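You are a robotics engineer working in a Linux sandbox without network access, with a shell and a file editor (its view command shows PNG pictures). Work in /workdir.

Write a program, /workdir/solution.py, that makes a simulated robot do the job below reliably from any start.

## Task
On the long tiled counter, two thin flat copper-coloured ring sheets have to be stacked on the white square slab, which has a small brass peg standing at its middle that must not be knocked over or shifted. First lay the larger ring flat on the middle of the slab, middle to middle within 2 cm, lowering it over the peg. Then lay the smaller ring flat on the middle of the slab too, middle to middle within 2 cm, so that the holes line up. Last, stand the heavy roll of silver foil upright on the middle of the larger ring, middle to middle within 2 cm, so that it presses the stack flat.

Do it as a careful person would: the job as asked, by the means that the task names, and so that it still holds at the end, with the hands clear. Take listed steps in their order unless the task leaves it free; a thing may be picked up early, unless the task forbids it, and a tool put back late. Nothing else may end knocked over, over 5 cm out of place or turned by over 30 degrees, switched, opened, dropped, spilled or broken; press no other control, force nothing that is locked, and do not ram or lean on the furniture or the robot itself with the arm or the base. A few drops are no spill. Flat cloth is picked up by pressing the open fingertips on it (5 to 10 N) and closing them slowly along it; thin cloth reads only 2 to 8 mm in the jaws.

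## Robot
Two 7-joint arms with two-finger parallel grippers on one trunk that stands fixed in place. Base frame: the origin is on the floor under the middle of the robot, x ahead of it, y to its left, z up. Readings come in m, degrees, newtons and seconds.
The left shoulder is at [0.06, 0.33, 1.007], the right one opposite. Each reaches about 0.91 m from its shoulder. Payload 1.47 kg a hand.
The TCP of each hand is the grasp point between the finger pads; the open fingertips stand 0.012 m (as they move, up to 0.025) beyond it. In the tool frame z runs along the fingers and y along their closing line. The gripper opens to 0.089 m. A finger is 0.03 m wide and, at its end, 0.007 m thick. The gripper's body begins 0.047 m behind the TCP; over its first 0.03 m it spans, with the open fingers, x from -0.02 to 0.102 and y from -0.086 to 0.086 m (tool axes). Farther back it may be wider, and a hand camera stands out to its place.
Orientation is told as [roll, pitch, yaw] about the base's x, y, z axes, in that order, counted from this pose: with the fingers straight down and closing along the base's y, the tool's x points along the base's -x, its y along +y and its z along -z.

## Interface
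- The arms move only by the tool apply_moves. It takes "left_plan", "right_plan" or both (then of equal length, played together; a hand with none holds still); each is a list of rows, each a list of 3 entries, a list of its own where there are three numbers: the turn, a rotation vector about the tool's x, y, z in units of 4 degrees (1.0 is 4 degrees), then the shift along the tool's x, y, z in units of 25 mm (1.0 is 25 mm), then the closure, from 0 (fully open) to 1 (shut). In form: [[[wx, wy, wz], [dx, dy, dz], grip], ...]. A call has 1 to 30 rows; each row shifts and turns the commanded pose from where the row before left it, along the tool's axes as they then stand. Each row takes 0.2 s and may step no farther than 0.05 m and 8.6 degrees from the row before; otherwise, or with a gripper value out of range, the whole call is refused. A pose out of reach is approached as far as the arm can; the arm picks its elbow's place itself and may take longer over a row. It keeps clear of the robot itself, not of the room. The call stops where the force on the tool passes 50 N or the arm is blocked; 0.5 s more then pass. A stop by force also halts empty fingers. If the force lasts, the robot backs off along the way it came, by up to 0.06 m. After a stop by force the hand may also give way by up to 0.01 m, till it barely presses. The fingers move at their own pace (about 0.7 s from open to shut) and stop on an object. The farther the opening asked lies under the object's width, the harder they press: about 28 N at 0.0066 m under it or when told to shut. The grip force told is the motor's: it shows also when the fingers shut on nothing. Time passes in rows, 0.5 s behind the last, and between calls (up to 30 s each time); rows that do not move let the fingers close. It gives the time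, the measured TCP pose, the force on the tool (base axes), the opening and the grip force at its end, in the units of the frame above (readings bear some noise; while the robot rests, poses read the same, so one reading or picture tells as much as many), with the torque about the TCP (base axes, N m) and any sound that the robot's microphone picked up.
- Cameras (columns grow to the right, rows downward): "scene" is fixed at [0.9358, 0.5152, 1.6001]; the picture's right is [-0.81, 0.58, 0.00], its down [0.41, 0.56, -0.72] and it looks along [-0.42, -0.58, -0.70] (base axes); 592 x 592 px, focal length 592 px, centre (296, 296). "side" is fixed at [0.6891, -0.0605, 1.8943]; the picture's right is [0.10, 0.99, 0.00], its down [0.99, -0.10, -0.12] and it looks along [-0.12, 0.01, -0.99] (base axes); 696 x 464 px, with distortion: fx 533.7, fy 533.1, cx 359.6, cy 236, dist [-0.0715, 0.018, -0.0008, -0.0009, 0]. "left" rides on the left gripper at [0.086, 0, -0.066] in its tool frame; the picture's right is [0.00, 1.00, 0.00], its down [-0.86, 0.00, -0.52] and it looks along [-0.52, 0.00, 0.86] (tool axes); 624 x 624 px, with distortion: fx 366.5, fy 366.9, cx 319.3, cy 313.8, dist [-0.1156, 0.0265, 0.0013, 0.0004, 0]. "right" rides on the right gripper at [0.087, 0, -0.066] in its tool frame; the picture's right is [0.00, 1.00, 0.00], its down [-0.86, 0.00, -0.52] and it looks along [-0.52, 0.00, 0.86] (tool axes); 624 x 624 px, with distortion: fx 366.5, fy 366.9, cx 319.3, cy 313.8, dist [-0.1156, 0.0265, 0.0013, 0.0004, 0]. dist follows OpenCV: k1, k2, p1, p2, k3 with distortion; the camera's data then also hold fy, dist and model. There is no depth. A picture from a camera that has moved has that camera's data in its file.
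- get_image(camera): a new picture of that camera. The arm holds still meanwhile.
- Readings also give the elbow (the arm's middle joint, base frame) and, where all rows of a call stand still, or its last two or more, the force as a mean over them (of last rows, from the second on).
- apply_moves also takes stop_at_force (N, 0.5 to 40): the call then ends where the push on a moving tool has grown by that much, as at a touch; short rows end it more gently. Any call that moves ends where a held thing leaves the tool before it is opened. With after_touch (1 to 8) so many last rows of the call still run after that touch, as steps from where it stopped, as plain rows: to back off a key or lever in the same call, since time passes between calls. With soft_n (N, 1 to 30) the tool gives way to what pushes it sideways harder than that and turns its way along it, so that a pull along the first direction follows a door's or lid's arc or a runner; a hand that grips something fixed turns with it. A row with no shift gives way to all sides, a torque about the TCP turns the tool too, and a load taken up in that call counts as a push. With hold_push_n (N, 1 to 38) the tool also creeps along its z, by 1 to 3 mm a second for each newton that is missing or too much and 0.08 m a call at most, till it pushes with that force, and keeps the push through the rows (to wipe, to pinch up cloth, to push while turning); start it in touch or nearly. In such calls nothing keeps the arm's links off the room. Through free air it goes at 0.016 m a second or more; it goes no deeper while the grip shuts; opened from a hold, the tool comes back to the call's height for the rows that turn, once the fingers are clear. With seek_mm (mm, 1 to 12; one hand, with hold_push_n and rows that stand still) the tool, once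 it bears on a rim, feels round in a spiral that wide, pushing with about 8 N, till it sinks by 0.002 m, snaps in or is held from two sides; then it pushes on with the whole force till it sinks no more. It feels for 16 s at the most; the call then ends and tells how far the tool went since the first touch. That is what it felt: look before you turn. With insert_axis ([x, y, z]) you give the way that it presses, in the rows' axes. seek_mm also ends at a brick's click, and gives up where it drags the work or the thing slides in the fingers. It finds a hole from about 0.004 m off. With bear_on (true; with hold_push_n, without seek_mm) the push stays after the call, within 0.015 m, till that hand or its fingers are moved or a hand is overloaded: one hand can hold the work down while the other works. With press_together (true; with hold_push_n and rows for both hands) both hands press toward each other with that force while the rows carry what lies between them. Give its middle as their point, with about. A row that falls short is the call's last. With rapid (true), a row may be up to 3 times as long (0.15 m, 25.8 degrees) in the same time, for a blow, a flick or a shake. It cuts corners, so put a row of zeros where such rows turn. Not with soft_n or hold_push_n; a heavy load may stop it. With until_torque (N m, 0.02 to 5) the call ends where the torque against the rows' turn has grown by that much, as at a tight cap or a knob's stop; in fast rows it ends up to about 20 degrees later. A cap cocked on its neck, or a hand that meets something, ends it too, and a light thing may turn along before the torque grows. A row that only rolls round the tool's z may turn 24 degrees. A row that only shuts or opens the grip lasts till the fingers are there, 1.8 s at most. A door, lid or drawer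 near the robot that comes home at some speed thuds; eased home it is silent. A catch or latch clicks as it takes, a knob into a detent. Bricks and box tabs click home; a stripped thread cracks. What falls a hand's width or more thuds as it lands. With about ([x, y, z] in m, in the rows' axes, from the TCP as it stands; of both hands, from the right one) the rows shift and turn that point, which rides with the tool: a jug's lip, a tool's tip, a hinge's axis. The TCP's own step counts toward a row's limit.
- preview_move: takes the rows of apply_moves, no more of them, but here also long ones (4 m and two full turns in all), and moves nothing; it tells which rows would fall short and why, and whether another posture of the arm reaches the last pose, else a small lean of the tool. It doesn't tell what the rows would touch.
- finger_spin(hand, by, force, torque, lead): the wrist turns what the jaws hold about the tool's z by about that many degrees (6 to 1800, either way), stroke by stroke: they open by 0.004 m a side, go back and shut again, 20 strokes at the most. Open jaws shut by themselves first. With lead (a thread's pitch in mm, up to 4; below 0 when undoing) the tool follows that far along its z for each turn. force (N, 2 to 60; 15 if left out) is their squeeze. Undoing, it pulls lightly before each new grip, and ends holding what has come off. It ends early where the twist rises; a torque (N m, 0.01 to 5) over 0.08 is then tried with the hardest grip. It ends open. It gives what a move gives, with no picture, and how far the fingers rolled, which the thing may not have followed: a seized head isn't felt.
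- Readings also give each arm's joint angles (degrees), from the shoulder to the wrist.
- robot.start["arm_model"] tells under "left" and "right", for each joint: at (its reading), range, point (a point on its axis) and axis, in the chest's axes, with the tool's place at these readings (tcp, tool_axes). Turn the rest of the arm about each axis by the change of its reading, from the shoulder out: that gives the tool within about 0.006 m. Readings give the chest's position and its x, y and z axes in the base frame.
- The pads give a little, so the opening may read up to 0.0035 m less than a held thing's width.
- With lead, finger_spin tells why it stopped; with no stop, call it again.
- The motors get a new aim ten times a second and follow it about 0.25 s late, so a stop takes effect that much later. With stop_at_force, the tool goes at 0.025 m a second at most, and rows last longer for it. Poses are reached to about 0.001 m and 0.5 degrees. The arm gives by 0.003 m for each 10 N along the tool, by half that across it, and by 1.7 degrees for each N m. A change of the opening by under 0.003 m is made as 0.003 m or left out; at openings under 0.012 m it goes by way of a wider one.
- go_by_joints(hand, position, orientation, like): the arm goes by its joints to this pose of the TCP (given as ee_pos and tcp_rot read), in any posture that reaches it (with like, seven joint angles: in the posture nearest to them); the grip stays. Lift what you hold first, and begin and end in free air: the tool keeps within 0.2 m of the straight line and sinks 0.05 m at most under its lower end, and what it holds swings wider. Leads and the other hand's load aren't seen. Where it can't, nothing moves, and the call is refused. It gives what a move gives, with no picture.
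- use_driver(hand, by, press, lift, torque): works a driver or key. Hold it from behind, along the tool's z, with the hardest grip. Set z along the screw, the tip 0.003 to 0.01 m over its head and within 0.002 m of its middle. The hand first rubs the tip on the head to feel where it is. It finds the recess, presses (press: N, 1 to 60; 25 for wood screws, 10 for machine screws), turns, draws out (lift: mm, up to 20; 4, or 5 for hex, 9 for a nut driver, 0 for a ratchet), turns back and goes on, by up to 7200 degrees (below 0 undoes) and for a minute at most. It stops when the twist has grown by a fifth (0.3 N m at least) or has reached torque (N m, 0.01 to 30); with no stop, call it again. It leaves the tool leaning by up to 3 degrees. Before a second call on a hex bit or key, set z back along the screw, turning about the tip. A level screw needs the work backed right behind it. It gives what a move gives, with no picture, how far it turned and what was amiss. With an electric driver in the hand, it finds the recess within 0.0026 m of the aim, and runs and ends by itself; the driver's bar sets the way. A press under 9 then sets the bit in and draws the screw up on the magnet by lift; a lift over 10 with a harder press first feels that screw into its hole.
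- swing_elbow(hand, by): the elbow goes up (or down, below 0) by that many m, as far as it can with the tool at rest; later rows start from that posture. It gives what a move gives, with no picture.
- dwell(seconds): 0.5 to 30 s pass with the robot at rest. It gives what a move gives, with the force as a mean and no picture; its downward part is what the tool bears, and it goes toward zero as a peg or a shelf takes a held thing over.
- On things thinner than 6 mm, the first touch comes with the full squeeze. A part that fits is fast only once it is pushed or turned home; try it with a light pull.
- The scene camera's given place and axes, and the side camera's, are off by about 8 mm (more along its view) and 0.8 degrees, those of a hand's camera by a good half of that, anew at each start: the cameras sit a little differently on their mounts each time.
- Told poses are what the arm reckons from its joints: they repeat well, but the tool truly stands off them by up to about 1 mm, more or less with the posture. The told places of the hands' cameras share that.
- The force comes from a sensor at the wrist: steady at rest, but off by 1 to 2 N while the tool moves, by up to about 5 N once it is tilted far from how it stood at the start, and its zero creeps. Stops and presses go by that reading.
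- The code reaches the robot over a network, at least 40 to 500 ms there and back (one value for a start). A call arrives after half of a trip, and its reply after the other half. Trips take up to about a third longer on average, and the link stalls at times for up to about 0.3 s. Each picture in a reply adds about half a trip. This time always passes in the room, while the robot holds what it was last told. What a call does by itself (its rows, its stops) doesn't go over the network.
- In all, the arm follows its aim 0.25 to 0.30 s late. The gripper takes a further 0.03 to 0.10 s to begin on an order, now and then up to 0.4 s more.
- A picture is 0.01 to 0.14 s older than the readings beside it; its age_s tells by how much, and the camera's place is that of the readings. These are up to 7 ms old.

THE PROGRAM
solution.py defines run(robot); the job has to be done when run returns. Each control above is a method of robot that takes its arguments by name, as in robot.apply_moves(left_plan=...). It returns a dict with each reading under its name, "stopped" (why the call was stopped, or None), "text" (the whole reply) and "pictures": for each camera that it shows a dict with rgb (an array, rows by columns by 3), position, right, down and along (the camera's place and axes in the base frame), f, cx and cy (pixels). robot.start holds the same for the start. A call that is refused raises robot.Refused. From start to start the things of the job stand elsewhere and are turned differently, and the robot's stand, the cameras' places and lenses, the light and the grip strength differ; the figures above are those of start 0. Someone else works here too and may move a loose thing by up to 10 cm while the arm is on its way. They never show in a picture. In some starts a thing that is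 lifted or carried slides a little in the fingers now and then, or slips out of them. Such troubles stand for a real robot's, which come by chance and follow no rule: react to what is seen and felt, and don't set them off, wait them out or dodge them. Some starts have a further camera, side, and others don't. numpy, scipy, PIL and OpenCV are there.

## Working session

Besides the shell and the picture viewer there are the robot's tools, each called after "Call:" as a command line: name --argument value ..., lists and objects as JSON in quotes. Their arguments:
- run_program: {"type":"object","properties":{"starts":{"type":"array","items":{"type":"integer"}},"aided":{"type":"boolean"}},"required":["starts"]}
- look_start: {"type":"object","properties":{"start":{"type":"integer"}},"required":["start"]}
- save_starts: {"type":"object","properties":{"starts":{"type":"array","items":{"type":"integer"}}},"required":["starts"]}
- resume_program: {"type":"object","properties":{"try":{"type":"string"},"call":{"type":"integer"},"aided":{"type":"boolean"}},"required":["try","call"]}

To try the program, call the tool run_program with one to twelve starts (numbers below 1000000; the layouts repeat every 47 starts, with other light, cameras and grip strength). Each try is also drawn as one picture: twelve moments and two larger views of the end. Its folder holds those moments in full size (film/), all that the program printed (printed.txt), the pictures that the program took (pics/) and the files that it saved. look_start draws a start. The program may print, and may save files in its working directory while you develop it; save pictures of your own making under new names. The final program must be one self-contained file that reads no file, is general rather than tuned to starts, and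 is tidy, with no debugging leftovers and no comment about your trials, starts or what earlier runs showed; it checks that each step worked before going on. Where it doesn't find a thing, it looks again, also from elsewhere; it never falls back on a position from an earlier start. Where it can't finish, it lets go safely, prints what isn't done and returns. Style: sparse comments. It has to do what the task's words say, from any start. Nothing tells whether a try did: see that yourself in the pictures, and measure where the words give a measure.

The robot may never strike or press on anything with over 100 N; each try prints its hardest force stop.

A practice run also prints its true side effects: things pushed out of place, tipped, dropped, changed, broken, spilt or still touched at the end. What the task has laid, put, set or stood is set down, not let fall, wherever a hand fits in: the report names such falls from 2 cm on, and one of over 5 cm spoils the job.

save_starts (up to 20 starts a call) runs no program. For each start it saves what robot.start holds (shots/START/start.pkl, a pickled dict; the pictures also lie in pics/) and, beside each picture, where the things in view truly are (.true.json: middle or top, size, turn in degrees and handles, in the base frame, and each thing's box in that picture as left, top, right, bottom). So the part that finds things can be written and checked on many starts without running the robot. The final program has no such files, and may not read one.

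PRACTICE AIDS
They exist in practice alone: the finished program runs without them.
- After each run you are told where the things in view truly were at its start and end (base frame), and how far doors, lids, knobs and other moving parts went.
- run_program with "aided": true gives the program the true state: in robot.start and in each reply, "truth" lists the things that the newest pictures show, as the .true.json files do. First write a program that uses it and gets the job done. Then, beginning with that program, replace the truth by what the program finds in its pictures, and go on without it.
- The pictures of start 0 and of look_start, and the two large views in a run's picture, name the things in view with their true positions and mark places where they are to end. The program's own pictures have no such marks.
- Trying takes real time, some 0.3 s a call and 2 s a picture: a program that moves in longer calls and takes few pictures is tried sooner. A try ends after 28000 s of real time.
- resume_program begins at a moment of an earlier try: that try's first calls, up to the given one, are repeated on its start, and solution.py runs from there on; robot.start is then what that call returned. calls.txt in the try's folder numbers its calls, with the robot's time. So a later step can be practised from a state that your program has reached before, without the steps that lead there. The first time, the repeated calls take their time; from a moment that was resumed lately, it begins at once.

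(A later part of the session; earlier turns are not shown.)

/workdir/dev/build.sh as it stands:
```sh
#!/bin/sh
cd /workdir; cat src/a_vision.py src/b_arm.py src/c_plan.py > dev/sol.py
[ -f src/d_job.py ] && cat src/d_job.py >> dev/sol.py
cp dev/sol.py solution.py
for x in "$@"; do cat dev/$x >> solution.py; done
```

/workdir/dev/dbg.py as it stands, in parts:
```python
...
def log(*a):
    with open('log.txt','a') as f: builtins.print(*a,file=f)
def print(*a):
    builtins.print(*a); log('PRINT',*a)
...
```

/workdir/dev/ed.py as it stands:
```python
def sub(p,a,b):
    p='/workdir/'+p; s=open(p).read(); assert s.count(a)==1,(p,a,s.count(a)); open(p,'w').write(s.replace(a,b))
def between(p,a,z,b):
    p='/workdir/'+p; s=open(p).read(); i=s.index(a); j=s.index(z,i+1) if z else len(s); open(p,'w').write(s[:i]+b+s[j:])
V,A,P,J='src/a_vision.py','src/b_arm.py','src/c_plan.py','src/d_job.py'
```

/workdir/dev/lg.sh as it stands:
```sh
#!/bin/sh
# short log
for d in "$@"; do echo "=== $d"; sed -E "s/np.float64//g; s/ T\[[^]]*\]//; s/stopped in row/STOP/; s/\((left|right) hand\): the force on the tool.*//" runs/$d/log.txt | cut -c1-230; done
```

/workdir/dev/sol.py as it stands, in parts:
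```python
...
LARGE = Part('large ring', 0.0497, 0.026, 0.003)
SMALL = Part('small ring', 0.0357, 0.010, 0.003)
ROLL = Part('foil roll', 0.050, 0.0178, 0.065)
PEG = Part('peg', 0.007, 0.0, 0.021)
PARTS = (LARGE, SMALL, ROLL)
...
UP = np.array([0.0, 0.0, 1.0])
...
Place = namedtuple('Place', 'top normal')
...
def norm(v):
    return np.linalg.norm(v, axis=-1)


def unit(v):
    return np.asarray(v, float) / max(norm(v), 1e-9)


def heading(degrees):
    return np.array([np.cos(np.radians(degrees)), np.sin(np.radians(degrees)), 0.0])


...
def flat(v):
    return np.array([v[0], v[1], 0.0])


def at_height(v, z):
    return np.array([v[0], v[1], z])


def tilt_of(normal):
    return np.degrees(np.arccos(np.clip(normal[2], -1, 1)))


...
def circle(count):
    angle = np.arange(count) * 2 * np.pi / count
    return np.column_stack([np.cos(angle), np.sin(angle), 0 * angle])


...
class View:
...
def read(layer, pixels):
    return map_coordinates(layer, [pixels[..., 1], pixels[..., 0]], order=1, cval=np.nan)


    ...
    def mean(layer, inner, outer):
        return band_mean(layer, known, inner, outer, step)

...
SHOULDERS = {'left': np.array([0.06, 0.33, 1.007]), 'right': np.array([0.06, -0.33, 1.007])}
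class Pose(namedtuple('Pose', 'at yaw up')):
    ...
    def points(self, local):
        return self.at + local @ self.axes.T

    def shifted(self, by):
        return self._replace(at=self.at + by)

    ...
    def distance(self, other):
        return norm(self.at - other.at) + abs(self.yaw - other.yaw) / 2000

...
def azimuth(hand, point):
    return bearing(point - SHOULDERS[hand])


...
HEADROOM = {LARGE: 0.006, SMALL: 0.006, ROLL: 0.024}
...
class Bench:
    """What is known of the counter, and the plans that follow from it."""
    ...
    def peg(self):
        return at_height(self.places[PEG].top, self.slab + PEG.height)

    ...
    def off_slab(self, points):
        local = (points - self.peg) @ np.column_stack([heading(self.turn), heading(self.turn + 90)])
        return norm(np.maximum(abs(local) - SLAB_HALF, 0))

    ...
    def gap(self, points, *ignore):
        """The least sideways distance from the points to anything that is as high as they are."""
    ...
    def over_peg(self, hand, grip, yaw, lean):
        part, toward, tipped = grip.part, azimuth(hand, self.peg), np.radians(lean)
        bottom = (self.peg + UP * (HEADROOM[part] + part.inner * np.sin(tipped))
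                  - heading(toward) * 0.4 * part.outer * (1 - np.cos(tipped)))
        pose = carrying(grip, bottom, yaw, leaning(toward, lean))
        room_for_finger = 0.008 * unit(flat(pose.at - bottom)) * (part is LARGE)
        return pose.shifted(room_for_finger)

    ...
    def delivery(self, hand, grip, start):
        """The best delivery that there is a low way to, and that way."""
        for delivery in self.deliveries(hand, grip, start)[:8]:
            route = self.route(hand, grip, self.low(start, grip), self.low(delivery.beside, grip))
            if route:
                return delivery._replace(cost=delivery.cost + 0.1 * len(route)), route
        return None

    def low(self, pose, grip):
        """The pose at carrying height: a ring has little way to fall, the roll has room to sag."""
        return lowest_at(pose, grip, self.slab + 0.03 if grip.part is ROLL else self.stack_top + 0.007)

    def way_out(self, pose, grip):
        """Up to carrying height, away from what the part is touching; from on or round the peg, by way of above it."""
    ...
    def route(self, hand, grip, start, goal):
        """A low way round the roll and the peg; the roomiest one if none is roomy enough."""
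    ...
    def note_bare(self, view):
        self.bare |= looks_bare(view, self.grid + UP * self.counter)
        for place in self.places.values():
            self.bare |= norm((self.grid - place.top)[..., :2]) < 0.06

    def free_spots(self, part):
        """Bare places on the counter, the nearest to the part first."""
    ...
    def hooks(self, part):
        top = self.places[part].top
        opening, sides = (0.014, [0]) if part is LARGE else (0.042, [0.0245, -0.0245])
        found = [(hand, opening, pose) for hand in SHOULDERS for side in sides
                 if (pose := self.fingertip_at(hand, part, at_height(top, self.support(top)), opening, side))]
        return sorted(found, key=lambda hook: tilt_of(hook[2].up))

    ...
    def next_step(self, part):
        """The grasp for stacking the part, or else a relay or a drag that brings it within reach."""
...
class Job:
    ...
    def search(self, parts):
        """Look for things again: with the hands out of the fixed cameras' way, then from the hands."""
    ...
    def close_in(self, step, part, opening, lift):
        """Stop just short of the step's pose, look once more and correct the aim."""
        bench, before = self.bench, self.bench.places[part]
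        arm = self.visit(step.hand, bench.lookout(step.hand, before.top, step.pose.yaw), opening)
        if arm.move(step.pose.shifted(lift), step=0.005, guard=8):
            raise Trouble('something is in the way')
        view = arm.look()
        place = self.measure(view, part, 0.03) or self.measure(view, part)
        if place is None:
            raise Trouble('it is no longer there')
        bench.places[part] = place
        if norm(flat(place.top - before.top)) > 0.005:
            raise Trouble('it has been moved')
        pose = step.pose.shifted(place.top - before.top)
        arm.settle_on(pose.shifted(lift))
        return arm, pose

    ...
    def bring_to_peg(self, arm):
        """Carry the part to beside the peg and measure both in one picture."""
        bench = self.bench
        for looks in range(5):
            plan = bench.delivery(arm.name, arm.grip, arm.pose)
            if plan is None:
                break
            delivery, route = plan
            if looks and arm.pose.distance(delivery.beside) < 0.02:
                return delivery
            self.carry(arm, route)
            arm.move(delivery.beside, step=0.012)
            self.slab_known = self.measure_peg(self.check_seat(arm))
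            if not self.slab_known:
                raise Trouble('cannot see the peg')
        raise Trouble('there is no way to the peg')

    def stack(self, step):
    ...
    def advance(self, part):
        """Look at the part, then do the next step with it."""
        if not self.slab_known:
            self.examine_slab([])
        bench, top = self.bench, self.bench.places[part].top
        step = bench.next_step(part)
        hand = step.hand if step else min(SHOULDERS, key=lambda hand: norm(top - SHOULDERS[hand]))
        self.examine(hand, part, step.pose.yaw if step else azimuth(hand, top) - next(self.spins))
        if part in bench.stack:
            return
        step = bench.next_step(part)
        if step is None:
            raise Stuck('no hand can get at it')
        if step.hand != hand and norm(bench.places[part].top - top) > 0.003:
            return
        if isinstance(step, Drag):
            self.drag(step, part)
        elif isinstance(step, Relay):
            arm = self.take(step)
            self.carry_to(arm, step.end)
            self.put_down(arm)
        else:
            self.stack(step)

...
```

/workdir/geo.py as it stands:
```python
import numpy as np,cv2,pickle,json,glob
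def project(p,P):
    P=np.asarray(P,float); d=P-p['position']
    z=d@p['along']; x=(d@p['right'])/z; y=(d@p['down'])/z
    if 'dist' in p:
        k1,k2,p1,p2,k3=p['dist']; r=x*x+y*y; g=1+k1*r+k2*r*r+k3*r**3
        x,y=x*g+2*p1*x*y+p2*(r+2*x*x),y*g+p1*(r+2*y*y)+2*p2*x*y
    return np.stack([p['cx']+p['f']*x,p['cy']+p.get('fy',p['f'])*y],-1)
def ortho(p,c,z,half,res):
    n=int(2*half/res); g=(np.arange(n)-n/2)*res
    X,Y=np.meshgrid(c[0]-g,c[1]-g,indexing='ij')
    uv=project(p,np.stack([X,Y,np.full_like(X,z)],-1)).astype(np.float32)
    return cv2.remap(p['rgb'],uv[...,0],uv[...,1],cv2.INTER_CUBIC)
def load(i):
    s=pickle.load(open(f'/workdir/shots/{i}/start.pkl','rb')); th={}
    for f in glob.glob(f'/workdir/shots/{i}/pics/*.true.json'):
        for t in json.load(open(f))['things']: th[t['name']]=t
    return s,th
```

Call:
run_program --starts '[42,43,44,45,93,75,80,69,61,64,66,72]' --aided true

```text
start 42: the program ran to its end; ended at 204 s after 107 calls; force stops 0; side effects: none; picture: runs/032_start42/film.png
truly, at the start (base frame, m): large bath ring middle [0.794, 0.383, 0.891], turned 107.0 degrees; ointment slab middle [0.68, 0.157, 0.896], turned -90.0 degrees; small bath ring middle [0.669, -0.096, 0.891], turned -57.0 degrees; foil roll middle [0.47, -0.124, 0.922], turned 63.0 degrees; brass weight middle [0.68, 0.157, 0.912], turned 180.0 degrees
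truly, at the end (base frame, m): large bath ring middle [0.673, 0.16, 0.903], turned 69.0 degrees; ointment slab middle [0.68, 0.157, 0.896], turned -90.0 degrees; small bath ring middle [0.68, 0.156, 0.906], turned 15.0 degrees; foil roll middle [0.681, 0.156, 0.94], turned 81.0 degrees; brass weight middle [0.68, 0.157, 0.912], turned 180.0 degrees
Both rings and the roll are stacked over the peg.

start 43: the program ran to its end; ended at 281 s after 126 calls; force stops 0; side effects: none; picture: runs/032_start43/film.png
truly, at the start (base frame, m): large bath ring middle [0.458, 0.212, 0.891], turned -63.0 degrees; ointment slab middle [0.68, 0.132, 0.896], turned -90.0 degrees; small bath ring middle [0.797, -0.107, 0.891], turned -170.0 degrees; foil roll middle [0.581, -0.23, 0.922], turned 144.0 degrees; brass weight middle [0.68, 0.132, 0.912], turned 180.0 degrees
truly, at the end (base frame, m): large bath ring middle [0.673, 0.127, 0.903], turned -51.0 degrees; ointment slab middle [0.68, 0.132, 0.896], turned -90.0 degrees; small bath ring middle [0.681, 0.129, 0.906], turned -56.0 degrees; foil roll middle [0.681, 0.133, 0.94], turned 179.0 degrees; brass weight middle [0.68, 0.132, 0.912], turned -180.0 degrees
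large ring: it slipped out of the fingers
small ring: it slipped out of the fingers
Both rings and the roll are stacked over the peg.

start 44: the program ran to its end; ended at 154 s after 81 calls; force stops 0; side effects: none; picture: runs/032_start44/film.png
truly, at the start (base frame, m): large bath ring middle [0.461, 0.147, 0.891], turned 75.0 degrees; ointment slab middle [0.68, 0.026, 0.896], turned -90.0 degrees; small bath ring middle [0.58, -0.252, 0.891], turned -71.0 degrees; foil roll middle [0.708, -0.314, 0.922], turned -21.0 degrees; brass weight middle [0.68, 0.026, 0.912], turned 180.0 degrees
truly, at the end (base frame, m): large bath ring middle [0.674, 0.019, 0.903], turned 72.0 degrees; ointment slab middle [0.68, 0.026, 0.896], turned -90.0 degrees; small bath ring middle [0.678, 0.025, 0.906], turned -56.0 degrees; foil roll middle [0.678, 0.025, 0.94], turned -3.0 degrees; brass weight middle [0.68, 0.026, 0.912], turned 180.0 degrees
Both rings and the roll are stacked over the peg.

start 45: the program ran to its end; ended at 165 s after 83 calls; force stops 0; side effects: none; picture: runs/032_start45/film.png
truly, at the start (base frame, m): large bath ring middle [0.654, 0.052, 0.891], turned 67.0 degrees; ointment slab middle [0.68, -0.174, 0.896], turned -90.0 degrees; small bath ring middle [0.523, -0.369, 0.891], turned -84.0 degrees; foil roll middle [0.506, -0.547, 0.922], turned -123.0 degrees; brass weight middle [0.68, -0.174, 0.912], turned -180.0 degrees
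truly, at the end (base frame, m): large bath ring middle [0.673, -0.175, 0.903], turned 32.0 degrees; ointment slab middle [0.68, -0.174, 0.896], turned -90.0 degrees; small bath ring middle [0.68, -0.173, 0.906], turned -50.0 degrees; foil roll middle [0.681, -0.172, 0.94], turned -115.0 degrees; brass weight middle [0.68, -0.174, 0.912], turned 180.0 degrees
Both rings and the roll are stacked over the peg.

start 93: the program ran to its end; ended at 228 s after 119 calls; force stops 0; side effects: none; picture: runs/032_start93/film.png
truly, at the start (base frame, m): large bath ring middle [0.92, 0.207, 0.891], turned 128.0 degrees; ointment slab middle [0.73, 0.01, 0.896], turned -90.0 degrees; small bath ring middle [0.885, -0.196, 0.891], turned 116.0 degrees; foil roll middle [0.527, -0.067, 0.922], turned 14.0 degrees; brass weight middle [0.73, 0.01, 0.912], turned 180.0 degrees
truly, at the end (base frame, m): large bath ring middle [0.723, 0.011, 0.903], turned 109.0 degrees; ointment slab middle [0.73, 0.01, 0.896], turned -90.0 degrees; small bath ring middle [0.729, 0.008, 0.906], turned 149.0 degrees; foil roll middle [0.725, 0.012, 0.94], turned 15.0 degrees; brass weight middle [0.73, 0.01, 0.912], turned 180.0 degrees
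large ring: it slipped out of the fingers
Both rings and the roll are stacked over the peg.

start 75: the program ran to its end; ended at 311 s after 127 calls; force stops 0; side effects: none; picture: runs/032_start75/film.png
truly, at the start (base frame, m): large bath ring middle [0.929, 0.304, 0.891], turned 147.0 degrees; ointment slab middle [0.781, 0.1, 0.896], turned -90.0 degrees; small bath ring middle [0.824, -0.087, 0.891], turned 147.0 degrees; foil roll middle [0.628, -0.282, 0.922], turned 64.0 degrees; brass weight middle [0.781, 0.1, 0.912], turned -180.0 degrees
truly, at the end (base frame, m): large bath ring middle [0.772, 0.101, 0.903], turned 138.0 degrees; ointment slab middle [0.781, 0.1, 0.896], turned -90.0 degrees; small bath ring middle [0.627, -0.081, 0.891], turned 170.0 degrees; foil roll middle [0.628, -0.282, 0.922], turned 64.0 degrees; brass weight middle [0.781, 0.1, 0.912], turned 180.0 degrees
Not stacked: small ring, foil roll

start 80: the program ran to its end; ended at 219 s after 112 calls; force stops 0; side effects: none; picture: runs/032_start80/film.png
truly, at the start (base frame, m): large bath ring middle [0.561, 0.095, 0.891], turned 123.0 degrees; ointment slab middle [0.789, 0.0, 0.896], turned -90.0 degrees; small bath ring middle [0.914, -0.254, 0.891], turned 121.0 degrees; foil roll middle [0.695, -0.257, 0.922], turned -60.0 degrees; brass weight middle [0.789, 0.0, 0.912], turned 180.0 degrees
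truly, at the end (base frame, m): large bath ring middle [0.782, -0.004, 0.903], turned 91.0 degrees; ointment slab middle [0.789, 0.0, 0.896], turned -90.0 degrees; small bath ring middle [0.786, -0.001, 0.906], turned -179.0 degrees; foil roll middle [0.782, -0.005, 0.94], turned -54.0 degrees; brass weight middle [0.787, -0.001, 0.912], turned 180.0 degrees
large ring: it slipped out of the fingers
Both rings and the roll are stacked over the peg.

start 69: the program ran to its end; ended at 149 s after 77 calls; force stops 0; side effects: none; picture: runs/032_start69/film.png
truly, at the start (base frame, m): large bath ring middle [0.681, 0.227, 0.891], turned -74.0 degrees; ointment slab middle [0.62, 0.05, 0.896], turned -90.0 degrees; small bath ring middle [0.467, -0.129, 0.891], turned -107.0 degrees; foil roll middle [0.506, -0.281, 0.922], turned -165.0 degrees; brass weight middle [0.62, 0.05, 0.912], turned 180.0 degrees
truly, at the end (base frame, m): large bath ring middle [0.613, 0.053, 0.903], turned -91.0 degrees; ointment slab middle [0.62, 0.05, 0.896], turned -90.0 degrees; small bath ring middle [0.62, 0.049, 0.906], turned -99.0 degrees; foil roll middle [0.622, 0.048, 0.94], turned -171.0 degrees; brass weight middle [0.62, 0.05, 0.912], turned 180.0 degrees
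Both rings and the roll are stacked over the peg.

start 61: the program ran to its end; ended at 218 s after 109 calls; force stops 0; side effects: none; picture: runs/032_start61/film.png
truly, at the start (base frame, m): large bath ring middle [0.698, 0.248, 0.891], turned -119.0 degrees; ointment slab middle [0.679, 0.05, 0.896], turned -90.0 degrees; small bath ring middle [0.793, -0.238, 0.891], turned 9.0 degrees; foil roll middle [0.659, -0.175, 0.922], turned 88.0 degrees; brass weight middle [0.679, 0.05, 0.912], turned 180.0 degrees
truly, at the end (base frame, m): large bath ring middle [0.672, 0.05, 0.903], turned -121.0 degrees; ointment slab middle [0.679, 0.05, 0.896], turned -90.0 degrees; small bath ring middle [0.679, 0.05, 0.906], turned 180.0 degrees; foil roll middle [0.676, 0.049, 0.94], turned 93.0 degrees; brass weight middle [0.679, 0.05, 0.912], turned 180.0 degrees
Both rings and the roll are stacked over the peg.

start 64: the program ran to its end; ended at 191 s after 95 calls; force stops 0; side effects: none; picture: runs/032_start64/film.png
truly, at the start (base frame, m): large bath ring middle [0.743, 0.056, 0.891], turned 0.0 degrees; ointment slab middle [0.68, -0.136, 0.896], turned -90.0 degrees; small bath ring middle [0.497, -0.19, 0.891], turned -179.0 degrees; foil roll middle [0.549, -0.485, 0.922], turned -81.0 degrees; brass weight middle [0.68, -0.136, 0.912], turned 180.0 degrees
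truly, at the end (base frame, m): large bath ring middle [0.672, -0.134, 0.903], turned -51.0 degrees; ointment slab middle [0.68, -0.136, 0.896], turned -90.0 degrees; small bath ring middle [0.68, -0.136, 0.906], turned -179.0 degrees; foil roll middle [0.679, -0.136, 0.94], turned -77.0 degrees; brass weight middle [0.68, -0.136, 0.912], turned 180.0 degrees
Both rings and the roll are stacked over the peg.

start 66: the program ran to its end; ended at 227 s after 131 calls; force stops 0; side effects: none; picture: runs/032_start66/film.png
truly, at the start (base frame, m): large bath ring middle [0.637, 0.109, 0.891], turned 131.0 degrees; ointment slab middle [0.68, -0.094, 0.896], turned -90.0 degrees; small bath ring middle [0.876, -0.302, 0.891], turned -123.0 degrees; foil roll middle [0.597, -0.422, 0.922], turned -99.0 degrees; brass weight middle [0.68, -0.094, 0.912], turned 180.0 degrees
truly, at the end (base frame, m): large bath ring middle [0.672, -0.094, 0.903], turned 104.0 degrees; ointment slab middle [0.68, -0.094, 0.896], turned -90.0 degrees; small bath ring middle [0.677, -0.094, 0.906], turned 13.0 degrees; foil roll middle [0.682, -0.095, 0.94], turned -89.0 degrees; brass weight middle [0.68, -0.094, 0.912], turned 180.0 degrees
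large ring: it slipped out of the fingers
small ring: it slipped out of the fingers
small ring: it slipped out of the fingers
foil roll: it has sagged in the fingers
Both rings and the roll are stacked over the peg.

start 72: the program ran to its end; ended at 193 s after 111 calls; force stops 0; side effects: none; picture: runs/032_start72/film.png
truly, at the start (base frame, m): large bath ring middle [0.806, 0.428, 0.891], turned -11.0 degrees; ointment slab middle [0.73, 0.239, 0.896], turned -90.0 degrees; small bath ring middle [0.71, 0.049, 0.891], turned 180.0 degrees; foil roll middle [0.548, -0.099, 0.922], turned 46.0 degrees; brass weight middle [0.73, 0.239, 0.912], turned 180.0 degrees
truly, at the end (base frame, m): large bath ring middle [0.724, 0.241, 0.903], turned -43.0 degrees; ointment slab middle [0.73, 0.239, 0.896], turned -90.0 degrees; small bath ring middle [0.73, 0.238, 0.906], turned -105.0 degrees; foil roll middle [0.731, 0.237, 0.94], turned 63.0 degrees; brass weight middle [0.73, 0.239, 0.912], turned 180.0 degrees
large ring: it has been moved
Both rings and the roll are stacked over the peg.
```

```bash
cd /workdir; sh dev/lg.sh 032_start75 | grep -E "STEP|measure|peg|STACK|PRINT" | cut -c1-170 | head -36; echo; sh dev/lg.sh 032_start80 | grep -B22 -A8 "STACKED small" | cut -c1-200
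```

```text
peg True [782.7, 99.4, 929.3] err [1.7, -0.6, 6.8]
survey 0.8962832562041333 0 {'small ring': ([826.3, -89.7, 899.3], 'err [2.3, -2.7, 6.8]'), 'foil roll': ([630.0, -282.0, 961.3], 'err [2.0, -0.0, 6.8]'), 'peg': ([782.7,
STEP large ring ('Drag', 'left', [923.3, 310.5, 924.5], -181, 45, [739.0, 321.0, 924.5]) 0.3s
measure large ring ([930.9, 304.8, 894.4], (0.0), 'err [1.9, 0.8, 1.9]')
STEP large ring ('Drag', 'left', [923.9, 305.0, 919.7], -182, 45, [739.0, 299.8, 919.7]) 0.3s
measure large ring ([930.0, 304.2, 893.7], (0.0), 'err [1.0, 0.2, 1.2]')
STEP large ring ('Grasp', 'left', [710.0, 301.2, 914.4], -273, 0, '') 0.3s
measure large ring ([780.1, 296.0, 893.8], (0.0), 'err [1.1, -1.0, 1.3]')
STEP large ring ('Grasp', 'left', [744.1, 297.7, 914.4], -273, 0, '') 0.3s
measure large ring ([780.2, 296.7, 893.5], (0.0), 'err [1.2, -0.3, 1.0]')
peg True [781.3, 99.3, 923.8] err [0.3, -0.7, 1.3]
STACKED large ring [-8.6, 1.1, -18.0]
STEP small ring ('Drag', 'right', [821.5, -65.5, 918.7], -163, 27, [590.2, -55.6, 918.7]) 0.5s
measure small ring ([822.7, -85.5, 895.2], (0.0), 'err [-1.3, 1.5, 2.7]')
STEP small ring ('Drag', 'right', [818.7, -61.0, 919.9], -162, 25, [590.9, -55.5, 919.9]) 0.5s
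measure small ring ([823.0, -85.3, 894.0], (0.0), 'err [-1.0, 1.7, 1.5]')
STEP small ring ('Grasp', 'left', [595.0, -79.9, 906.7], -217, 0, '') 0.1s
measure small ring ([628.1, -81.7, 893.9], (0.0), 'err [1.1, -0.7, 1.4]')
STEP small ring ('Relay', 'right', [628.1, -81.7, 906.6], -156, 0, [600.0, -80.0, 906.6]) 0.2s
STEP small ring ('Relay', 'right', [628.1, -81.7, 906.6], -156, 0, [600.0, -80.0, 906.6]) 0.2s
measure small ring ([625.1, -78.8, 894.3], (0.0), 'err [-1.9, 2.2, 1.8]')
STEP small ring ('Grasp', 'left', [625.1, -78.8, 907.1], -216, 0, '') 0.1s
STEP small ring ('Grasp', 'left', [625.1, -78.8, 907.1], -216, 0, '') 0.1s
measure small ring ([628.3, -81.3, 893.3], (0.0), 'err [1.3, -0.3, 0.8]')
STEP small ring ('Relay', 'right', [628.3, -81.3, 906.1], -156, 0, [600.0, -80.0, 906.1]) 0.2s
STEP small ring ('Relay', 'right', [628.3, -81.3, 906.1], -156, 0, [600.0, -80.0, 906.1]) 0.2s
measure small ring ([625.2, -79.0, 894.3], (0.0), 'err [-1.8, 2.0, 1.8]')
STEP small ring ('Grasp', 'left', [625.2, -79.0, 907.0], -216, 0, '') 0.1s
STEP small ring ('Grasp', 'left', [625.2, -79.0, 907.0], -216, 0, '') 0.1s
measure small ring ([627.6, -81.8, 892.0], (0.0), 'err [0.6, -0.8, -0.5]')
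STEP small ring ('Relay', 'right', [627.6, -81.8, 904.8], -156, 0, [600.0, -80.0, 904.8]) 0.2s
STEP small ring ('Relay', 'right', [627.6, -81.8, 904.8], -156, 0, [600.0, -80.0, 904.8]) 0.2s
measure small ring ([625.3, -79.1, 893.7], (0.0), 'err [-1.7, 1.9, 1.2]')
STEP small ring ('Grasp', 'left', [625.3, -79.1, 906.5], -216, 0, '') 0.1s
STEP small ring ('Grasp', 'left', [625.3, -79.1, 906.5], -216, 0, '') 0.1s
measure small ring ([628.6, -81.3, 894.1], (0.0), 'err [1.6, -0.3, 1.6]')

   #65 t123.5 r n1 g p[725.1, -418.5, 919.7] r[-0.2, -0.2, 172.3] F[0.2, 0.5, 0.1] w0.0784 0.0 j-28,51 
   #66 pic 12 scene 
   #67 t126.0 r n9 g3 p[725.0, -417.3, 906.3] r[-0.1, -0.2, 172.2] F[-0.3, 0.5, 0.6] w0.0784 0.5 j-28,51 STOP 9 
   #68 t126.9 r n1 g p[725.1, -417.3, 906.2] r[-0.1, -0.2, 172.2] F[0.1, 0.6, 1.8] w0.0788 0.4 j-28,51 
   #69 t127.9 r n1 g p[725.8, -417.0, 908.5] r[0.0, 0.0, 172.3] F[-0.5, 0.6, 4.6] w0.0716 28.1 j-28,51 
   #70 t129.2 r n3 g p[725.3, -417.2, 930.6] r[-0.1, -0.2, 172.3] F[0.4, 0.5, -1.4] w0.0716 27.9 j-27,51 
   #71 t142.8 r n30 g5 p[782.0, -153.9, 944.3] r[4.0, 22.5, -145.0] F[-0.5, 0.3, -0.9] w0.0716 27.8 j-16,50 
   #72 t148.6 r n11 g5 p[735.7, -33.3, 944.9] r[4.0, 22.5, -145.1] F[0.1, 0.1, -0.9] w0.0712 28.1 j-5,48 
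   #73 t149.5 r n1 g p[735.3, -32.7, 952.5] r[4.0, 22.6, -145.0] F[-0.5, 0.4, -0.9] w0.0712 28.5 j-5,48 
   #74 pic 13 right {'small': ([0.741, -0.032, 0.936], 23)}
held [0.0, -0.7, 16.0] [ 0. -0. -1.] err [-0.4, 2.5, 0.2]
peg True [788.8, 2.6, 923.5] err [-0.2, 2.6, 1.0]
   #75 t150.6 r n1 g p[734.2, -33.2, 953.1] r[4.0, 22.6, -145.0] F[-0.1, 0.1, -1.0] w0.0712 28.0 j-5,48 
   #76 t152.2 r n5 g p[782.0, -0.1, 953.8] r[3.9, 22.6, -145.1] F[-0.8, 0.4, -0.6] w0.0704 27.7 j12,64 
   #77 t153.1 r n1 g p[781.4, -1.1, 952.4] r[4.0, 22.6, -145.1] F[-0.4, 0.4, -0.8] w0.0704 28.2 j11,64 
   #78 t156.6 r n14 g3 p[781.8, -1.1, 930.5] r[3.8, 22.5, -145.1] F[-0.6, 0.0, 0.7] w0.07 27.7 j10,64 STOP 14 
lower True -6.4 lean 23
   #79 t157.6 r n1 g p[781.8, -1.1, 930.3] r[3.8, 22.5, -145.1] F[-0.2, 0.1, -0.1] w0.076 0.0 j10,64 
   #80 t158.9 r n3 g p[776.8, -3.3, 943.0] r[3.8, 22.5, -145.1] F[-0.6, 0.2, -0.4] w0.076 0.2 j9,61 
   #81 t160.5 r n4 g p[740.0, -20.4, 1008.9] r[3.8, 20.5, -145.1] F[-0.4, 0.0, 0.0] w0.076 0.0 j3,50 
   #82 t161.4 r n1 g p[741.7, -21.6, 1009.3] r[2.8, 17.9, -145.4] F[-0.1, 0.6, 0.1] w0.0888 0.1 j7,54 
   #83 pic 14 right {'small': ([0.786, -0.001, 0.906], 0), 'brass': ([0.788, -0.001, 0.912], 0)}
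STACKED small ring [-0.7, -0.4, -15.0]
STEP foil roll ('Grasp', 'right', [664.2, -257.8, 942.5], -83, 0, '') 0.2s
   #84 t164.8 r n11 g p[699.5, -274.9, 1040.5] r[0.0, 0.1, -83.1] F[-0.2, 0.1, 0.1] w0.0888 0.1 j-18,47 
   #85 pic 15 right 
measure foil roll ([694.9, -254.6, 955.5], (0.0), 'err [-0.1, 2.4, 1.0]')
STEP foil roll ('Grasp', 'right', [663.1, -258.3, 942.5], -83, 0, '') 0.2s
   #86 t166.6 r n1 g p[698.6, -274.7, 1040.5] r[-0.1, 0.0, -83.2] F[-0.3, 0.5, -0.3] w0.0568 0.1 j-18,47 
   #87 t170.1 r n14 g8 p[664.2, -259.5, 987.1] r[-0.1, 0.0, -83.2] F[-0.2, 0.6, 0.0] w0.0568 0.0 j-31,40 
   #88 pic 16 right 
```

View /workdir/runs/032_start75/film.png

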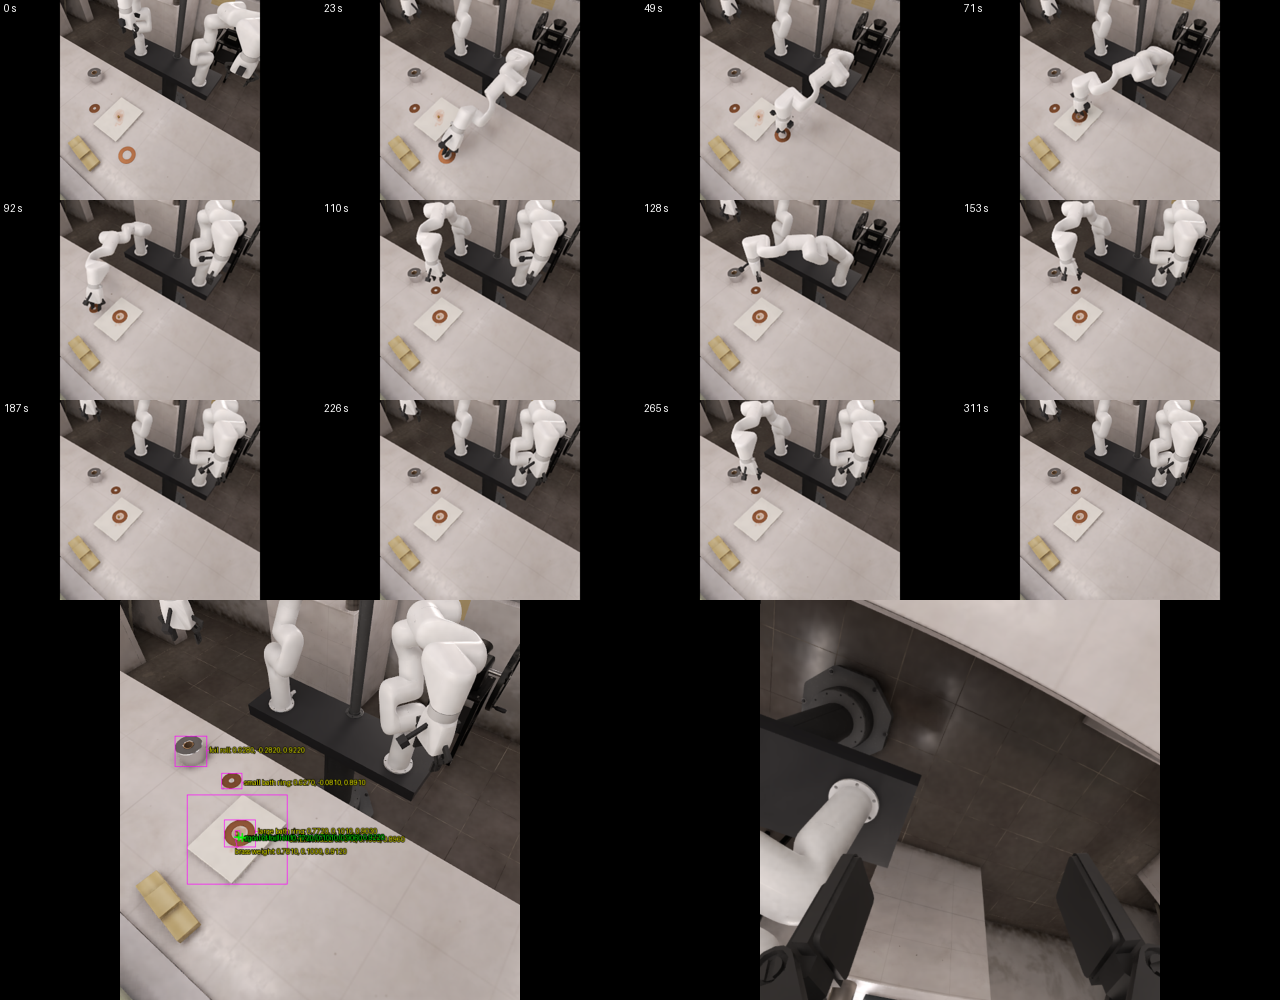

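```bash
cd /workdir; cat > dev/st3.py <<'E'
import re,glob,numpy as np,ast,sys
rows=[]
for d in sorted(sum((glob.glob('runs/'+p) for p in sys.argv[1:]),[])):
    try: L=open(d+'/log.txt').read().replace('np.float64','').split('\n')
    except: continue
    T={};lean=None;h=None;peg0=None;held=None
    for l in L:
        m=re.search(r't[\d.]+ (\w) n\d+ g',l)
        if m: h=m[1]
        m=re.search(r'pic \d+ \w+ (\{.*\})',l)
        if m:
            T.update({k:np.array(v[0]) for k,v in ast.literal_eval(m[1]).items()})
        if l.startswith('peg True') and 'brass' in T: peg0=T['brass'].copy()
        m=re.match(r'lower (\w+) (\S+) lean (\d+)',l)
        if m: lean=int(m[3]);dep=float(m[2])
        m=re.match(r'STACKED (\w+)',l)
        if m and lean is not None:
            k={'large':'large','small':'small','foil':'foil '}[m[1]]
            u=peg0[:2]-[.06,.33 if h=='l' else -.33];u/=np.linalg.norm(u);v=np.array([-u[1],u[0]])
            e=(T[k]-peg0)[:2]*1000;p=(T['brass']-peg0)[:2]*1000
            rows.append((k,lean,e@u,e@v,p@u,p@v,dep,d[5:]));lean=None
for k in('large','small','foil '):
    R=sorted([r for r in rows if r[0]==k],key=lambda r:r[1])
    a=np.array([r[2:6] for r in R if r[1]<5]);print(k,'upright',len(a),a.mean(0).round(1),a.std(0).round(1),'peg max',np.hypot(a[:,2],a[:,3]).max())
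    for r in R:
        if r[1]>=5: print('   lean',r[1],np.round(r[2:7],1),r[7])
E
python3 dev/st3.py '02[0139]_*' '03*_*'
```

```text
large upright 41 [-7.3 -0.9  0.   0. ] [0.8 2.3 0.  0. ] peg max 0.0
   lean 5 [-7.6 -2.4  0.   0.  -1. ] 021_start28
   lean 5 [-8.9 -1.8  0.   0.  -0.7] 032_start75
   lean 6 [-8.7 -2.4  0.   0.  -0.5] 020_start16
   lean 6 [-7.8 -2.   0.   0.  -0.4] 029_start16
   lean 7 [-7.4 -1.7  0.   0.  -0.5] 030_start38
   lean 8 [-7.8 -2.   0.   0.  -0.2] 020_start0
   lean 8 [-7.8 -2.   0.   0.  -0.7] 029_start0
   lean 14 [-7.5 -2.1  0.   0.  -0.3] 020_start33
   lean 14 [-7.5 -2.1  0.   0.  -0.3] 029_start33
   lean 14 [-8.  -0.8  0.   0.  -0.9] 032_start80
small upright 38 [-0.2 -0.4  0.   0. ] [0.7 0.7 0.  0. ] peg max 0.0
   lean 5 [-2.2  0.1  0.   0.  -1.5] 032_start44
   lean 12 [-2.2  0.   0.   0.   0.3] 031_start46
   lean 12 [-1.8 -1.3  0.   0.   0.7] 032_start93
   lean 13 [ 0.4 -0.9  0.   0.  -1.1] 020_start16
   lean 14 [-1.  -0.3  0.   0.  -0.3] 021_start28
   lean 14 [-1.9 -0.7  0.   0.  -3.7] 029_start16
   lean 16 [-0.9 -0.4  0.   0.  -3.3] 020_start0
   lean 16 [ 0.   0.   0.   0.  -0.2] 029_start0
   lean 23 [-2.7  1.2  0.   0.  -5.8] 020_start33
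   lean 23 [-1.3 -0.5  0.   0.  -5.3] 029_start33
   lean 23 [-3.1  0.3 -1.3 -0.5 -6.4] 032_start80
foil  upright 36 [ 0.4 -0.6  0.   0. ] [1.1 1.5 0.  0. ] peg max 0.0
   lean 5 [-5.3  0.9  0.   0.  -2.1] 029_start14
   lean 5 [-3.1  0.7  0.   0.  -1.4] 032_start61
   lean 6 [-3.1  0.8  0.   0.  -1.6] 023_start2
   lean 7 [-4.  -0.8  0.   0.  -2.1] 031_start46
   lean 7 [-5.4 -0.4  0.   0.  -0.4] 032_start93
   lean 10 [-7.6  0.7  0.   0.  -5.3] 021_start28
   lean 10 [-5.2 -3.1  0.   0.   0.8] 029_start16
   lean 12 [-4.3 -2.8  0.   0.  -0.8] 029_start0
   lean 17 [-7.1 -1.2 -0.9  0.4 -4. ] 032_start80
   lean 18 [-8.  -0.8  0.   0.  -3.7] 029_start33
```

```bash
cd /workdir/dev; python3 - <<'E'
from ed import *
sub(P,'''        part, toward, tipped = grip.part, azimuth(hand, self.peg), np.radians(lean)
        bottom = (self.peg + UP * (HEADROOM[part] + part.inner * np.sin(tipped))
                  - heading(toward) * 0.4 * part.outer * (1 - np.cos(tipped)))
''','''        """A part that is set down leaning slips back as it rights itself, so it is held a little beyond the peg."""
        part, toward, slope = grip.part, azimuth(hand, self.peg), np.sin(np.radians(lean))
        bottom = self.peg + UP * (HEADROOM[part] + part.inner * slope) + heading(toward) * 0.3 * part.height * slope
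''')
sub(J,'''        if step.hand != hand and norm(bench.places[part].top - top) > 0.003:
            return
''','')
sub(J,"if norm(flat(place.top - before.top)) > 0.005:","if norm(flat(place.top - before.top)) > 0.008:")
sub(J,"            if looks and arm.pose.distance(delivery.beside) < 0.02:","            if arm.pose.distance(delivery.beside) < 0.02 * looks:")
E
cd ..; sh dev/build.sh dbg.py
cat > dev/p2.py <<'E'
# planning loop with per-hand measuring errors: looks for loops, dead ends and exceptions
import sys,time,traceback; sys.path[:0]=['/workdir','/workdir/dev']
from sol import *
from geo import load
import multiprocessing as mp
NM={LARGE:'large bath ring',SMALL:'small bath ring',ROLL:'foil roll',PEG:'brass weight'}
ZT={LARGE:.893,SMALL:.893,ROLL:.955,PEG:.923}
def one(a):
  st,seed=a
  try:
    s,th=load(st); b=Bench(); b.counter=0.89
    true={p:at_height(th[NM[p]]['centre'],ZT[p]) for p in NM}
    rng=np.random.default_rng(st*1000+seed); line=f'{st:2d}/{seed} '; bad=''; t0=time.time()
    bias={h:flat(rng.normal(0,.0018,3)) for h in SHOULDERS}
    see=lambda h,p:b.places.__setitem__(p,Place(true[p]+bias[h]+flat(rng.normal(0,.0004,3)),UP))
    for p in NM: see('left',p)
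    for c in('scene','left','right'): b.note_bare(View(s['pictures'][c]))
    for part in PARTS:
        if rng.random()<0.5:
            for _ in range(100):
                q=true[part]+heading(rng.uniform(0,360))*rng.uniform(0.04,0.1)
                if b.gap(at_height(q,0.89)+circle(24)*part.outer,part)>0.005 and q[0]>0.45: true[part]=q; break
        line+='| '+part.name[0].upper()+': '
        for k in range(8):
            step=b.next_step(part)
            see(step.hand if step else min(SHOULDERS,key=lambda h:norm(true[part]-SHOULDERS[h])),part)
            step=b.next_step(part)
            if step is None: line+='NONE '+str(true[part].round(3))+str(true[ROLL].round(2)); bad='DEAD '; break
            h=step.hand; before=b.places[part].top; see(h,part); d=b.places[part].top-before
            if norm(d)>0.008: line+='moved '; continue
            if isinstance(step,Drag):
                way=flat(step.end.at-step.pose.at-d); line+=('drag' if step.hooked else 'tug')+h[0]+' '
                true[part]=true[part]+(way-unit(way)*((0.014 if part is LARGE else 0.005)+rng.uniform(0,0.03 if part is LARGE else .012)) if step.hooked else way*.5)
                b.places[part]=Place(b.places[part].top+way,UP); continue
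            grip=step.grip._replace(top=step.grip.top+rng.normal(0,.001,3)); pose=b.way_out(step.pose.shifted(d),grip)[-1]
            if isinstance(step,Relay):
                if not b.route(h,grip,b.low(pose,grip),b.low(step.end,grip)): line+='norelay '; b.tried.append(step.pose); continue
                true[part]=at_height(step.end.points(grip.top),ZT[part])-bias[h]; see(h,part); line+='relay'+h[0]+' '; continue
            ok=False
            for looks in range(5):
                plan=b.delivery(h,grip,pose)
                if not plan: break
                if pose.distance(plan[0].beside)<0.02*looks: ok=True; break
                pose=plan[0].beside; see(h,PEG); grip=step.grip._replace(top=step.grip.top+rng.normal(0,.001,3))
            if ok: line+=f'{h[0]} lean{plan[0].lean} looks{looks} '; break
            line+=f'noway{h[0]}{looks} '; b.tried.append(step.pose)
        else: bad='LOOP '
        if bad: break
        b.stack.append(part); b.places[part]=Place(at_height(b.peg,b.stack_top),UP)
    return bad+line+f' {time.time()-t0:.0f}s'
  except Exception: return f'EXC {a} '+traceback.format_exc()
if __name__=='__main__':
    for l in mp.Pool(2).imap(one,[(st,k) for k in eval(sys.argv[1]) for st in range(47)]): print(l,flush=True)
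E
nproc; timeout 560 python3 dev/p2.py 'range(12)' > /tmp/p2.txt; wc -l /tmp/p2.txt; grep -E "^(DEAD|LOOP|EXC)|noway|norelay|looks[34]" /tmp/p2.txt | cut -c1-200 | head -40
```

```text
2
402 /tmp/p2.txt
37/0 | L: l lean0 looks1 | S: nowayl0 nowayl0 relayr l lean0 looks1 | F: l lean0 looks1  4s
LOOP  9/1 | L: l lean0 looks1 | S: norelay norelay norelay norelay norelay norelay norelay norelay  6s
DEAD 33/3 | L: l lean14 looks1 | S: NONE [ 0.905 -0.171  0.893][ 0.7  -0.26  0.96] 3s
DEAD 11/4 | L: l lean2 looks1 | S: NONE [ 0.846 -0.209  0.893][ 0.69 -0.39  0.96] 2s
39/4 | L: l lean0 looks1 | S: dragr l lean0 looks3 | F: l lean0 looks1  4s
27/5 | L: l lean0 looks1 | S: norelay relayr l lean0 looks1 | F: relayr l lean0 looks1  3s
```

```bash
cd /workdir; cat > /tmp/t.py <<'E'
import sys,time; sys.path[:0]=['/workdir','/workdir/dev']
from sol import *
from geo import load
NM={LARGE:'large bath ring',SMALL:'small bath ring',ROLL:'foil roll',PEG:'brass weight'}
ZT={LARGE:.893,SMALL:.893,ROLL:.955,PEG:.923}
for st,q in((11,(.846,-.209)),(33,(.905,-.171)),(9,None)):
    s,th=load(st); b=Bench(); b.counter=0.89
    b.places={p:Place(at_height(th[NM[p]]['centre'],ZT[p]),UP) for p in NM}
    for c in('scene','left','right'): b.note_bare(View(s['pictures'][c]))
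    b.stack.append(LARGE); b.places[LARGE]=Place(at_height(b.peg,b.stack_top),UP)
    if q: b.places[SMALL]=Place(np.array([*q,.893]),UP)
    print(st,{p.name:v.top.round(3) for p,v in b.places.items()},[(h,round(tilt_of(p.up))) for h,o,p in b.hooks(SMALL)],len(list(b.free_spots(SMALL))))
    if q:
        for i in range(60,8,-2): print(''.join('o' if norm(flat(b.grid[i,j]-b.places[SMALL].top))<.036 else 'R' if norm(flat(b.grid[i,j]-b.places[ROLL].top))<.05 else 'S' if b.off_slab(b.grid[i,j])==0 else '.' if b.bare[i,j] else '#' for j in range(100,5,-1)))
E
python3 /tmp/t.py
```

```text
11 {'large ring': array([ 0.68 , -0.081,  0.905]), 'small ring': array([ 0.846, -0.209,  0.893]), 'foil roll': array([ 0.694, -0.394,  0.955]), 'peg': array([ 0.68 , -0.081,  0.923])} [('right', 25), ('right', 25)] 576
..........................................######.............................##################
.............................................................................##################
............................................................................##################.
..................................................ooo.........................###############..
................................................ooooooo.........................############...
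................................................ooooooo..........................#########.....
.................................................ooooo.............................######......
.............................SSSSSSSSSSSSSSSSSSSS....................................##........
.............................SSSSSSSSSSSSSSSSSSSS..............................................
.............................SSSSSSSSSSSSSSSSSSSS..............................................
.............................SSSSSSSSSSSSSSSSSSSS...................RRRR.......................
.............................SSSSSSSSSSSSSSSSSSSS.................RRRRRRRR.....................
.............................SSSSSSSSSSSSSSSSSSSS................RRRRRRRRRR....................
.............................SSSSSSSSSSSSSSSSSSSS................RRRRRRRRRR....................
.............................SSSSSSSSSSSSSSSSSSSS.................RRRRRRRR.....................
.............................SSSSSSSSSSSSSSSSSSSS..............................................
.............................SSSSSSSSSSSSSSSSSSSS..............................................
.............................SSSSSSSSSSSSSSSSSSSS..............................................
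.............................SSSSSSSSSSSSSSSSSSSS.............................................#
.............................SSSSSSSSSSSSSSSSSSSS............................................##
............................................................................................###
...........................................................................................####
..........................................................................................#####
.........................................................................................######
........................................................................................#######
.......................................................................................########
33 {'large ring': array([0.789, 0.   , 0.905]), 'small ring': array([ 0.905, -0.171,  0.893]), 'foil roll': array([ 0.695, -0.257,  0.955]), 'peg': array([0.789, 0.   , 0.923])} [('right', 41), ('right', 41)] 375
...............................................o........................................#######
............................................ooooooo....................................########
.....................SSSSSSSSSSSSSSSSSSSS...ooooooo...................................#########
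.....................SSSSSSSSSSSSSSSSSSSS....ooooo...................................##########
.....................SSSSSSSSSSSSSSSSSSSS...........................................##########.
.....................SSSSSSSSSSSSSSSSSSSS..........................................##########..
.....................SSSSSSSSSSSSSSSSSSSS........................................###########...
.....................SSSSSSSSSSSSSSSSSSSS........................................#########.....
.....................SSSSSSSSSSSSSSSSSSSS.......................................#########......
.....................SSSSSSSSSSSSSSSSSSSS.....................................#########........
.....................SSSSSSSSSSSSSSSSSSSS.............RRRR...................#########.........
.....................SSSSSSSSSSSSSSSSSSSS...........RRRRRRRRR...............#########..........
.....................SSSSSSSSSSSSSSSSSSSS..........RRRRRRRRRR..............########............
.....................SSSSSSSSSSSSSSSSSSSS..........RRRRRRRRRR.............########.............
.....................SSSSSSSSSSSSSSSSSSSS............RRRRRRR.............#######...............
........................................................................#######................
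.......................................................................######..................
......................................................................#####....................
.....................................................................#####.....................
.....................................................................####.....................#
.............................................................................................##
............................................................................................###
...........................................................................................####
..........................................................................................#####
.........................................................................................######
........................................................................................#######
9 {'large ring': array([0.68 , 0.202, 0.905]), 'small ring': array([0.699, 0.006, 0.893]), 'foil roll': array([ 0.488, -0.006,  0.955]), 'peg': array([0.68 , 0.202, 0.923])} [('left', 25), ('left', 25), ('right', 25), ('right', 25)] 454
```

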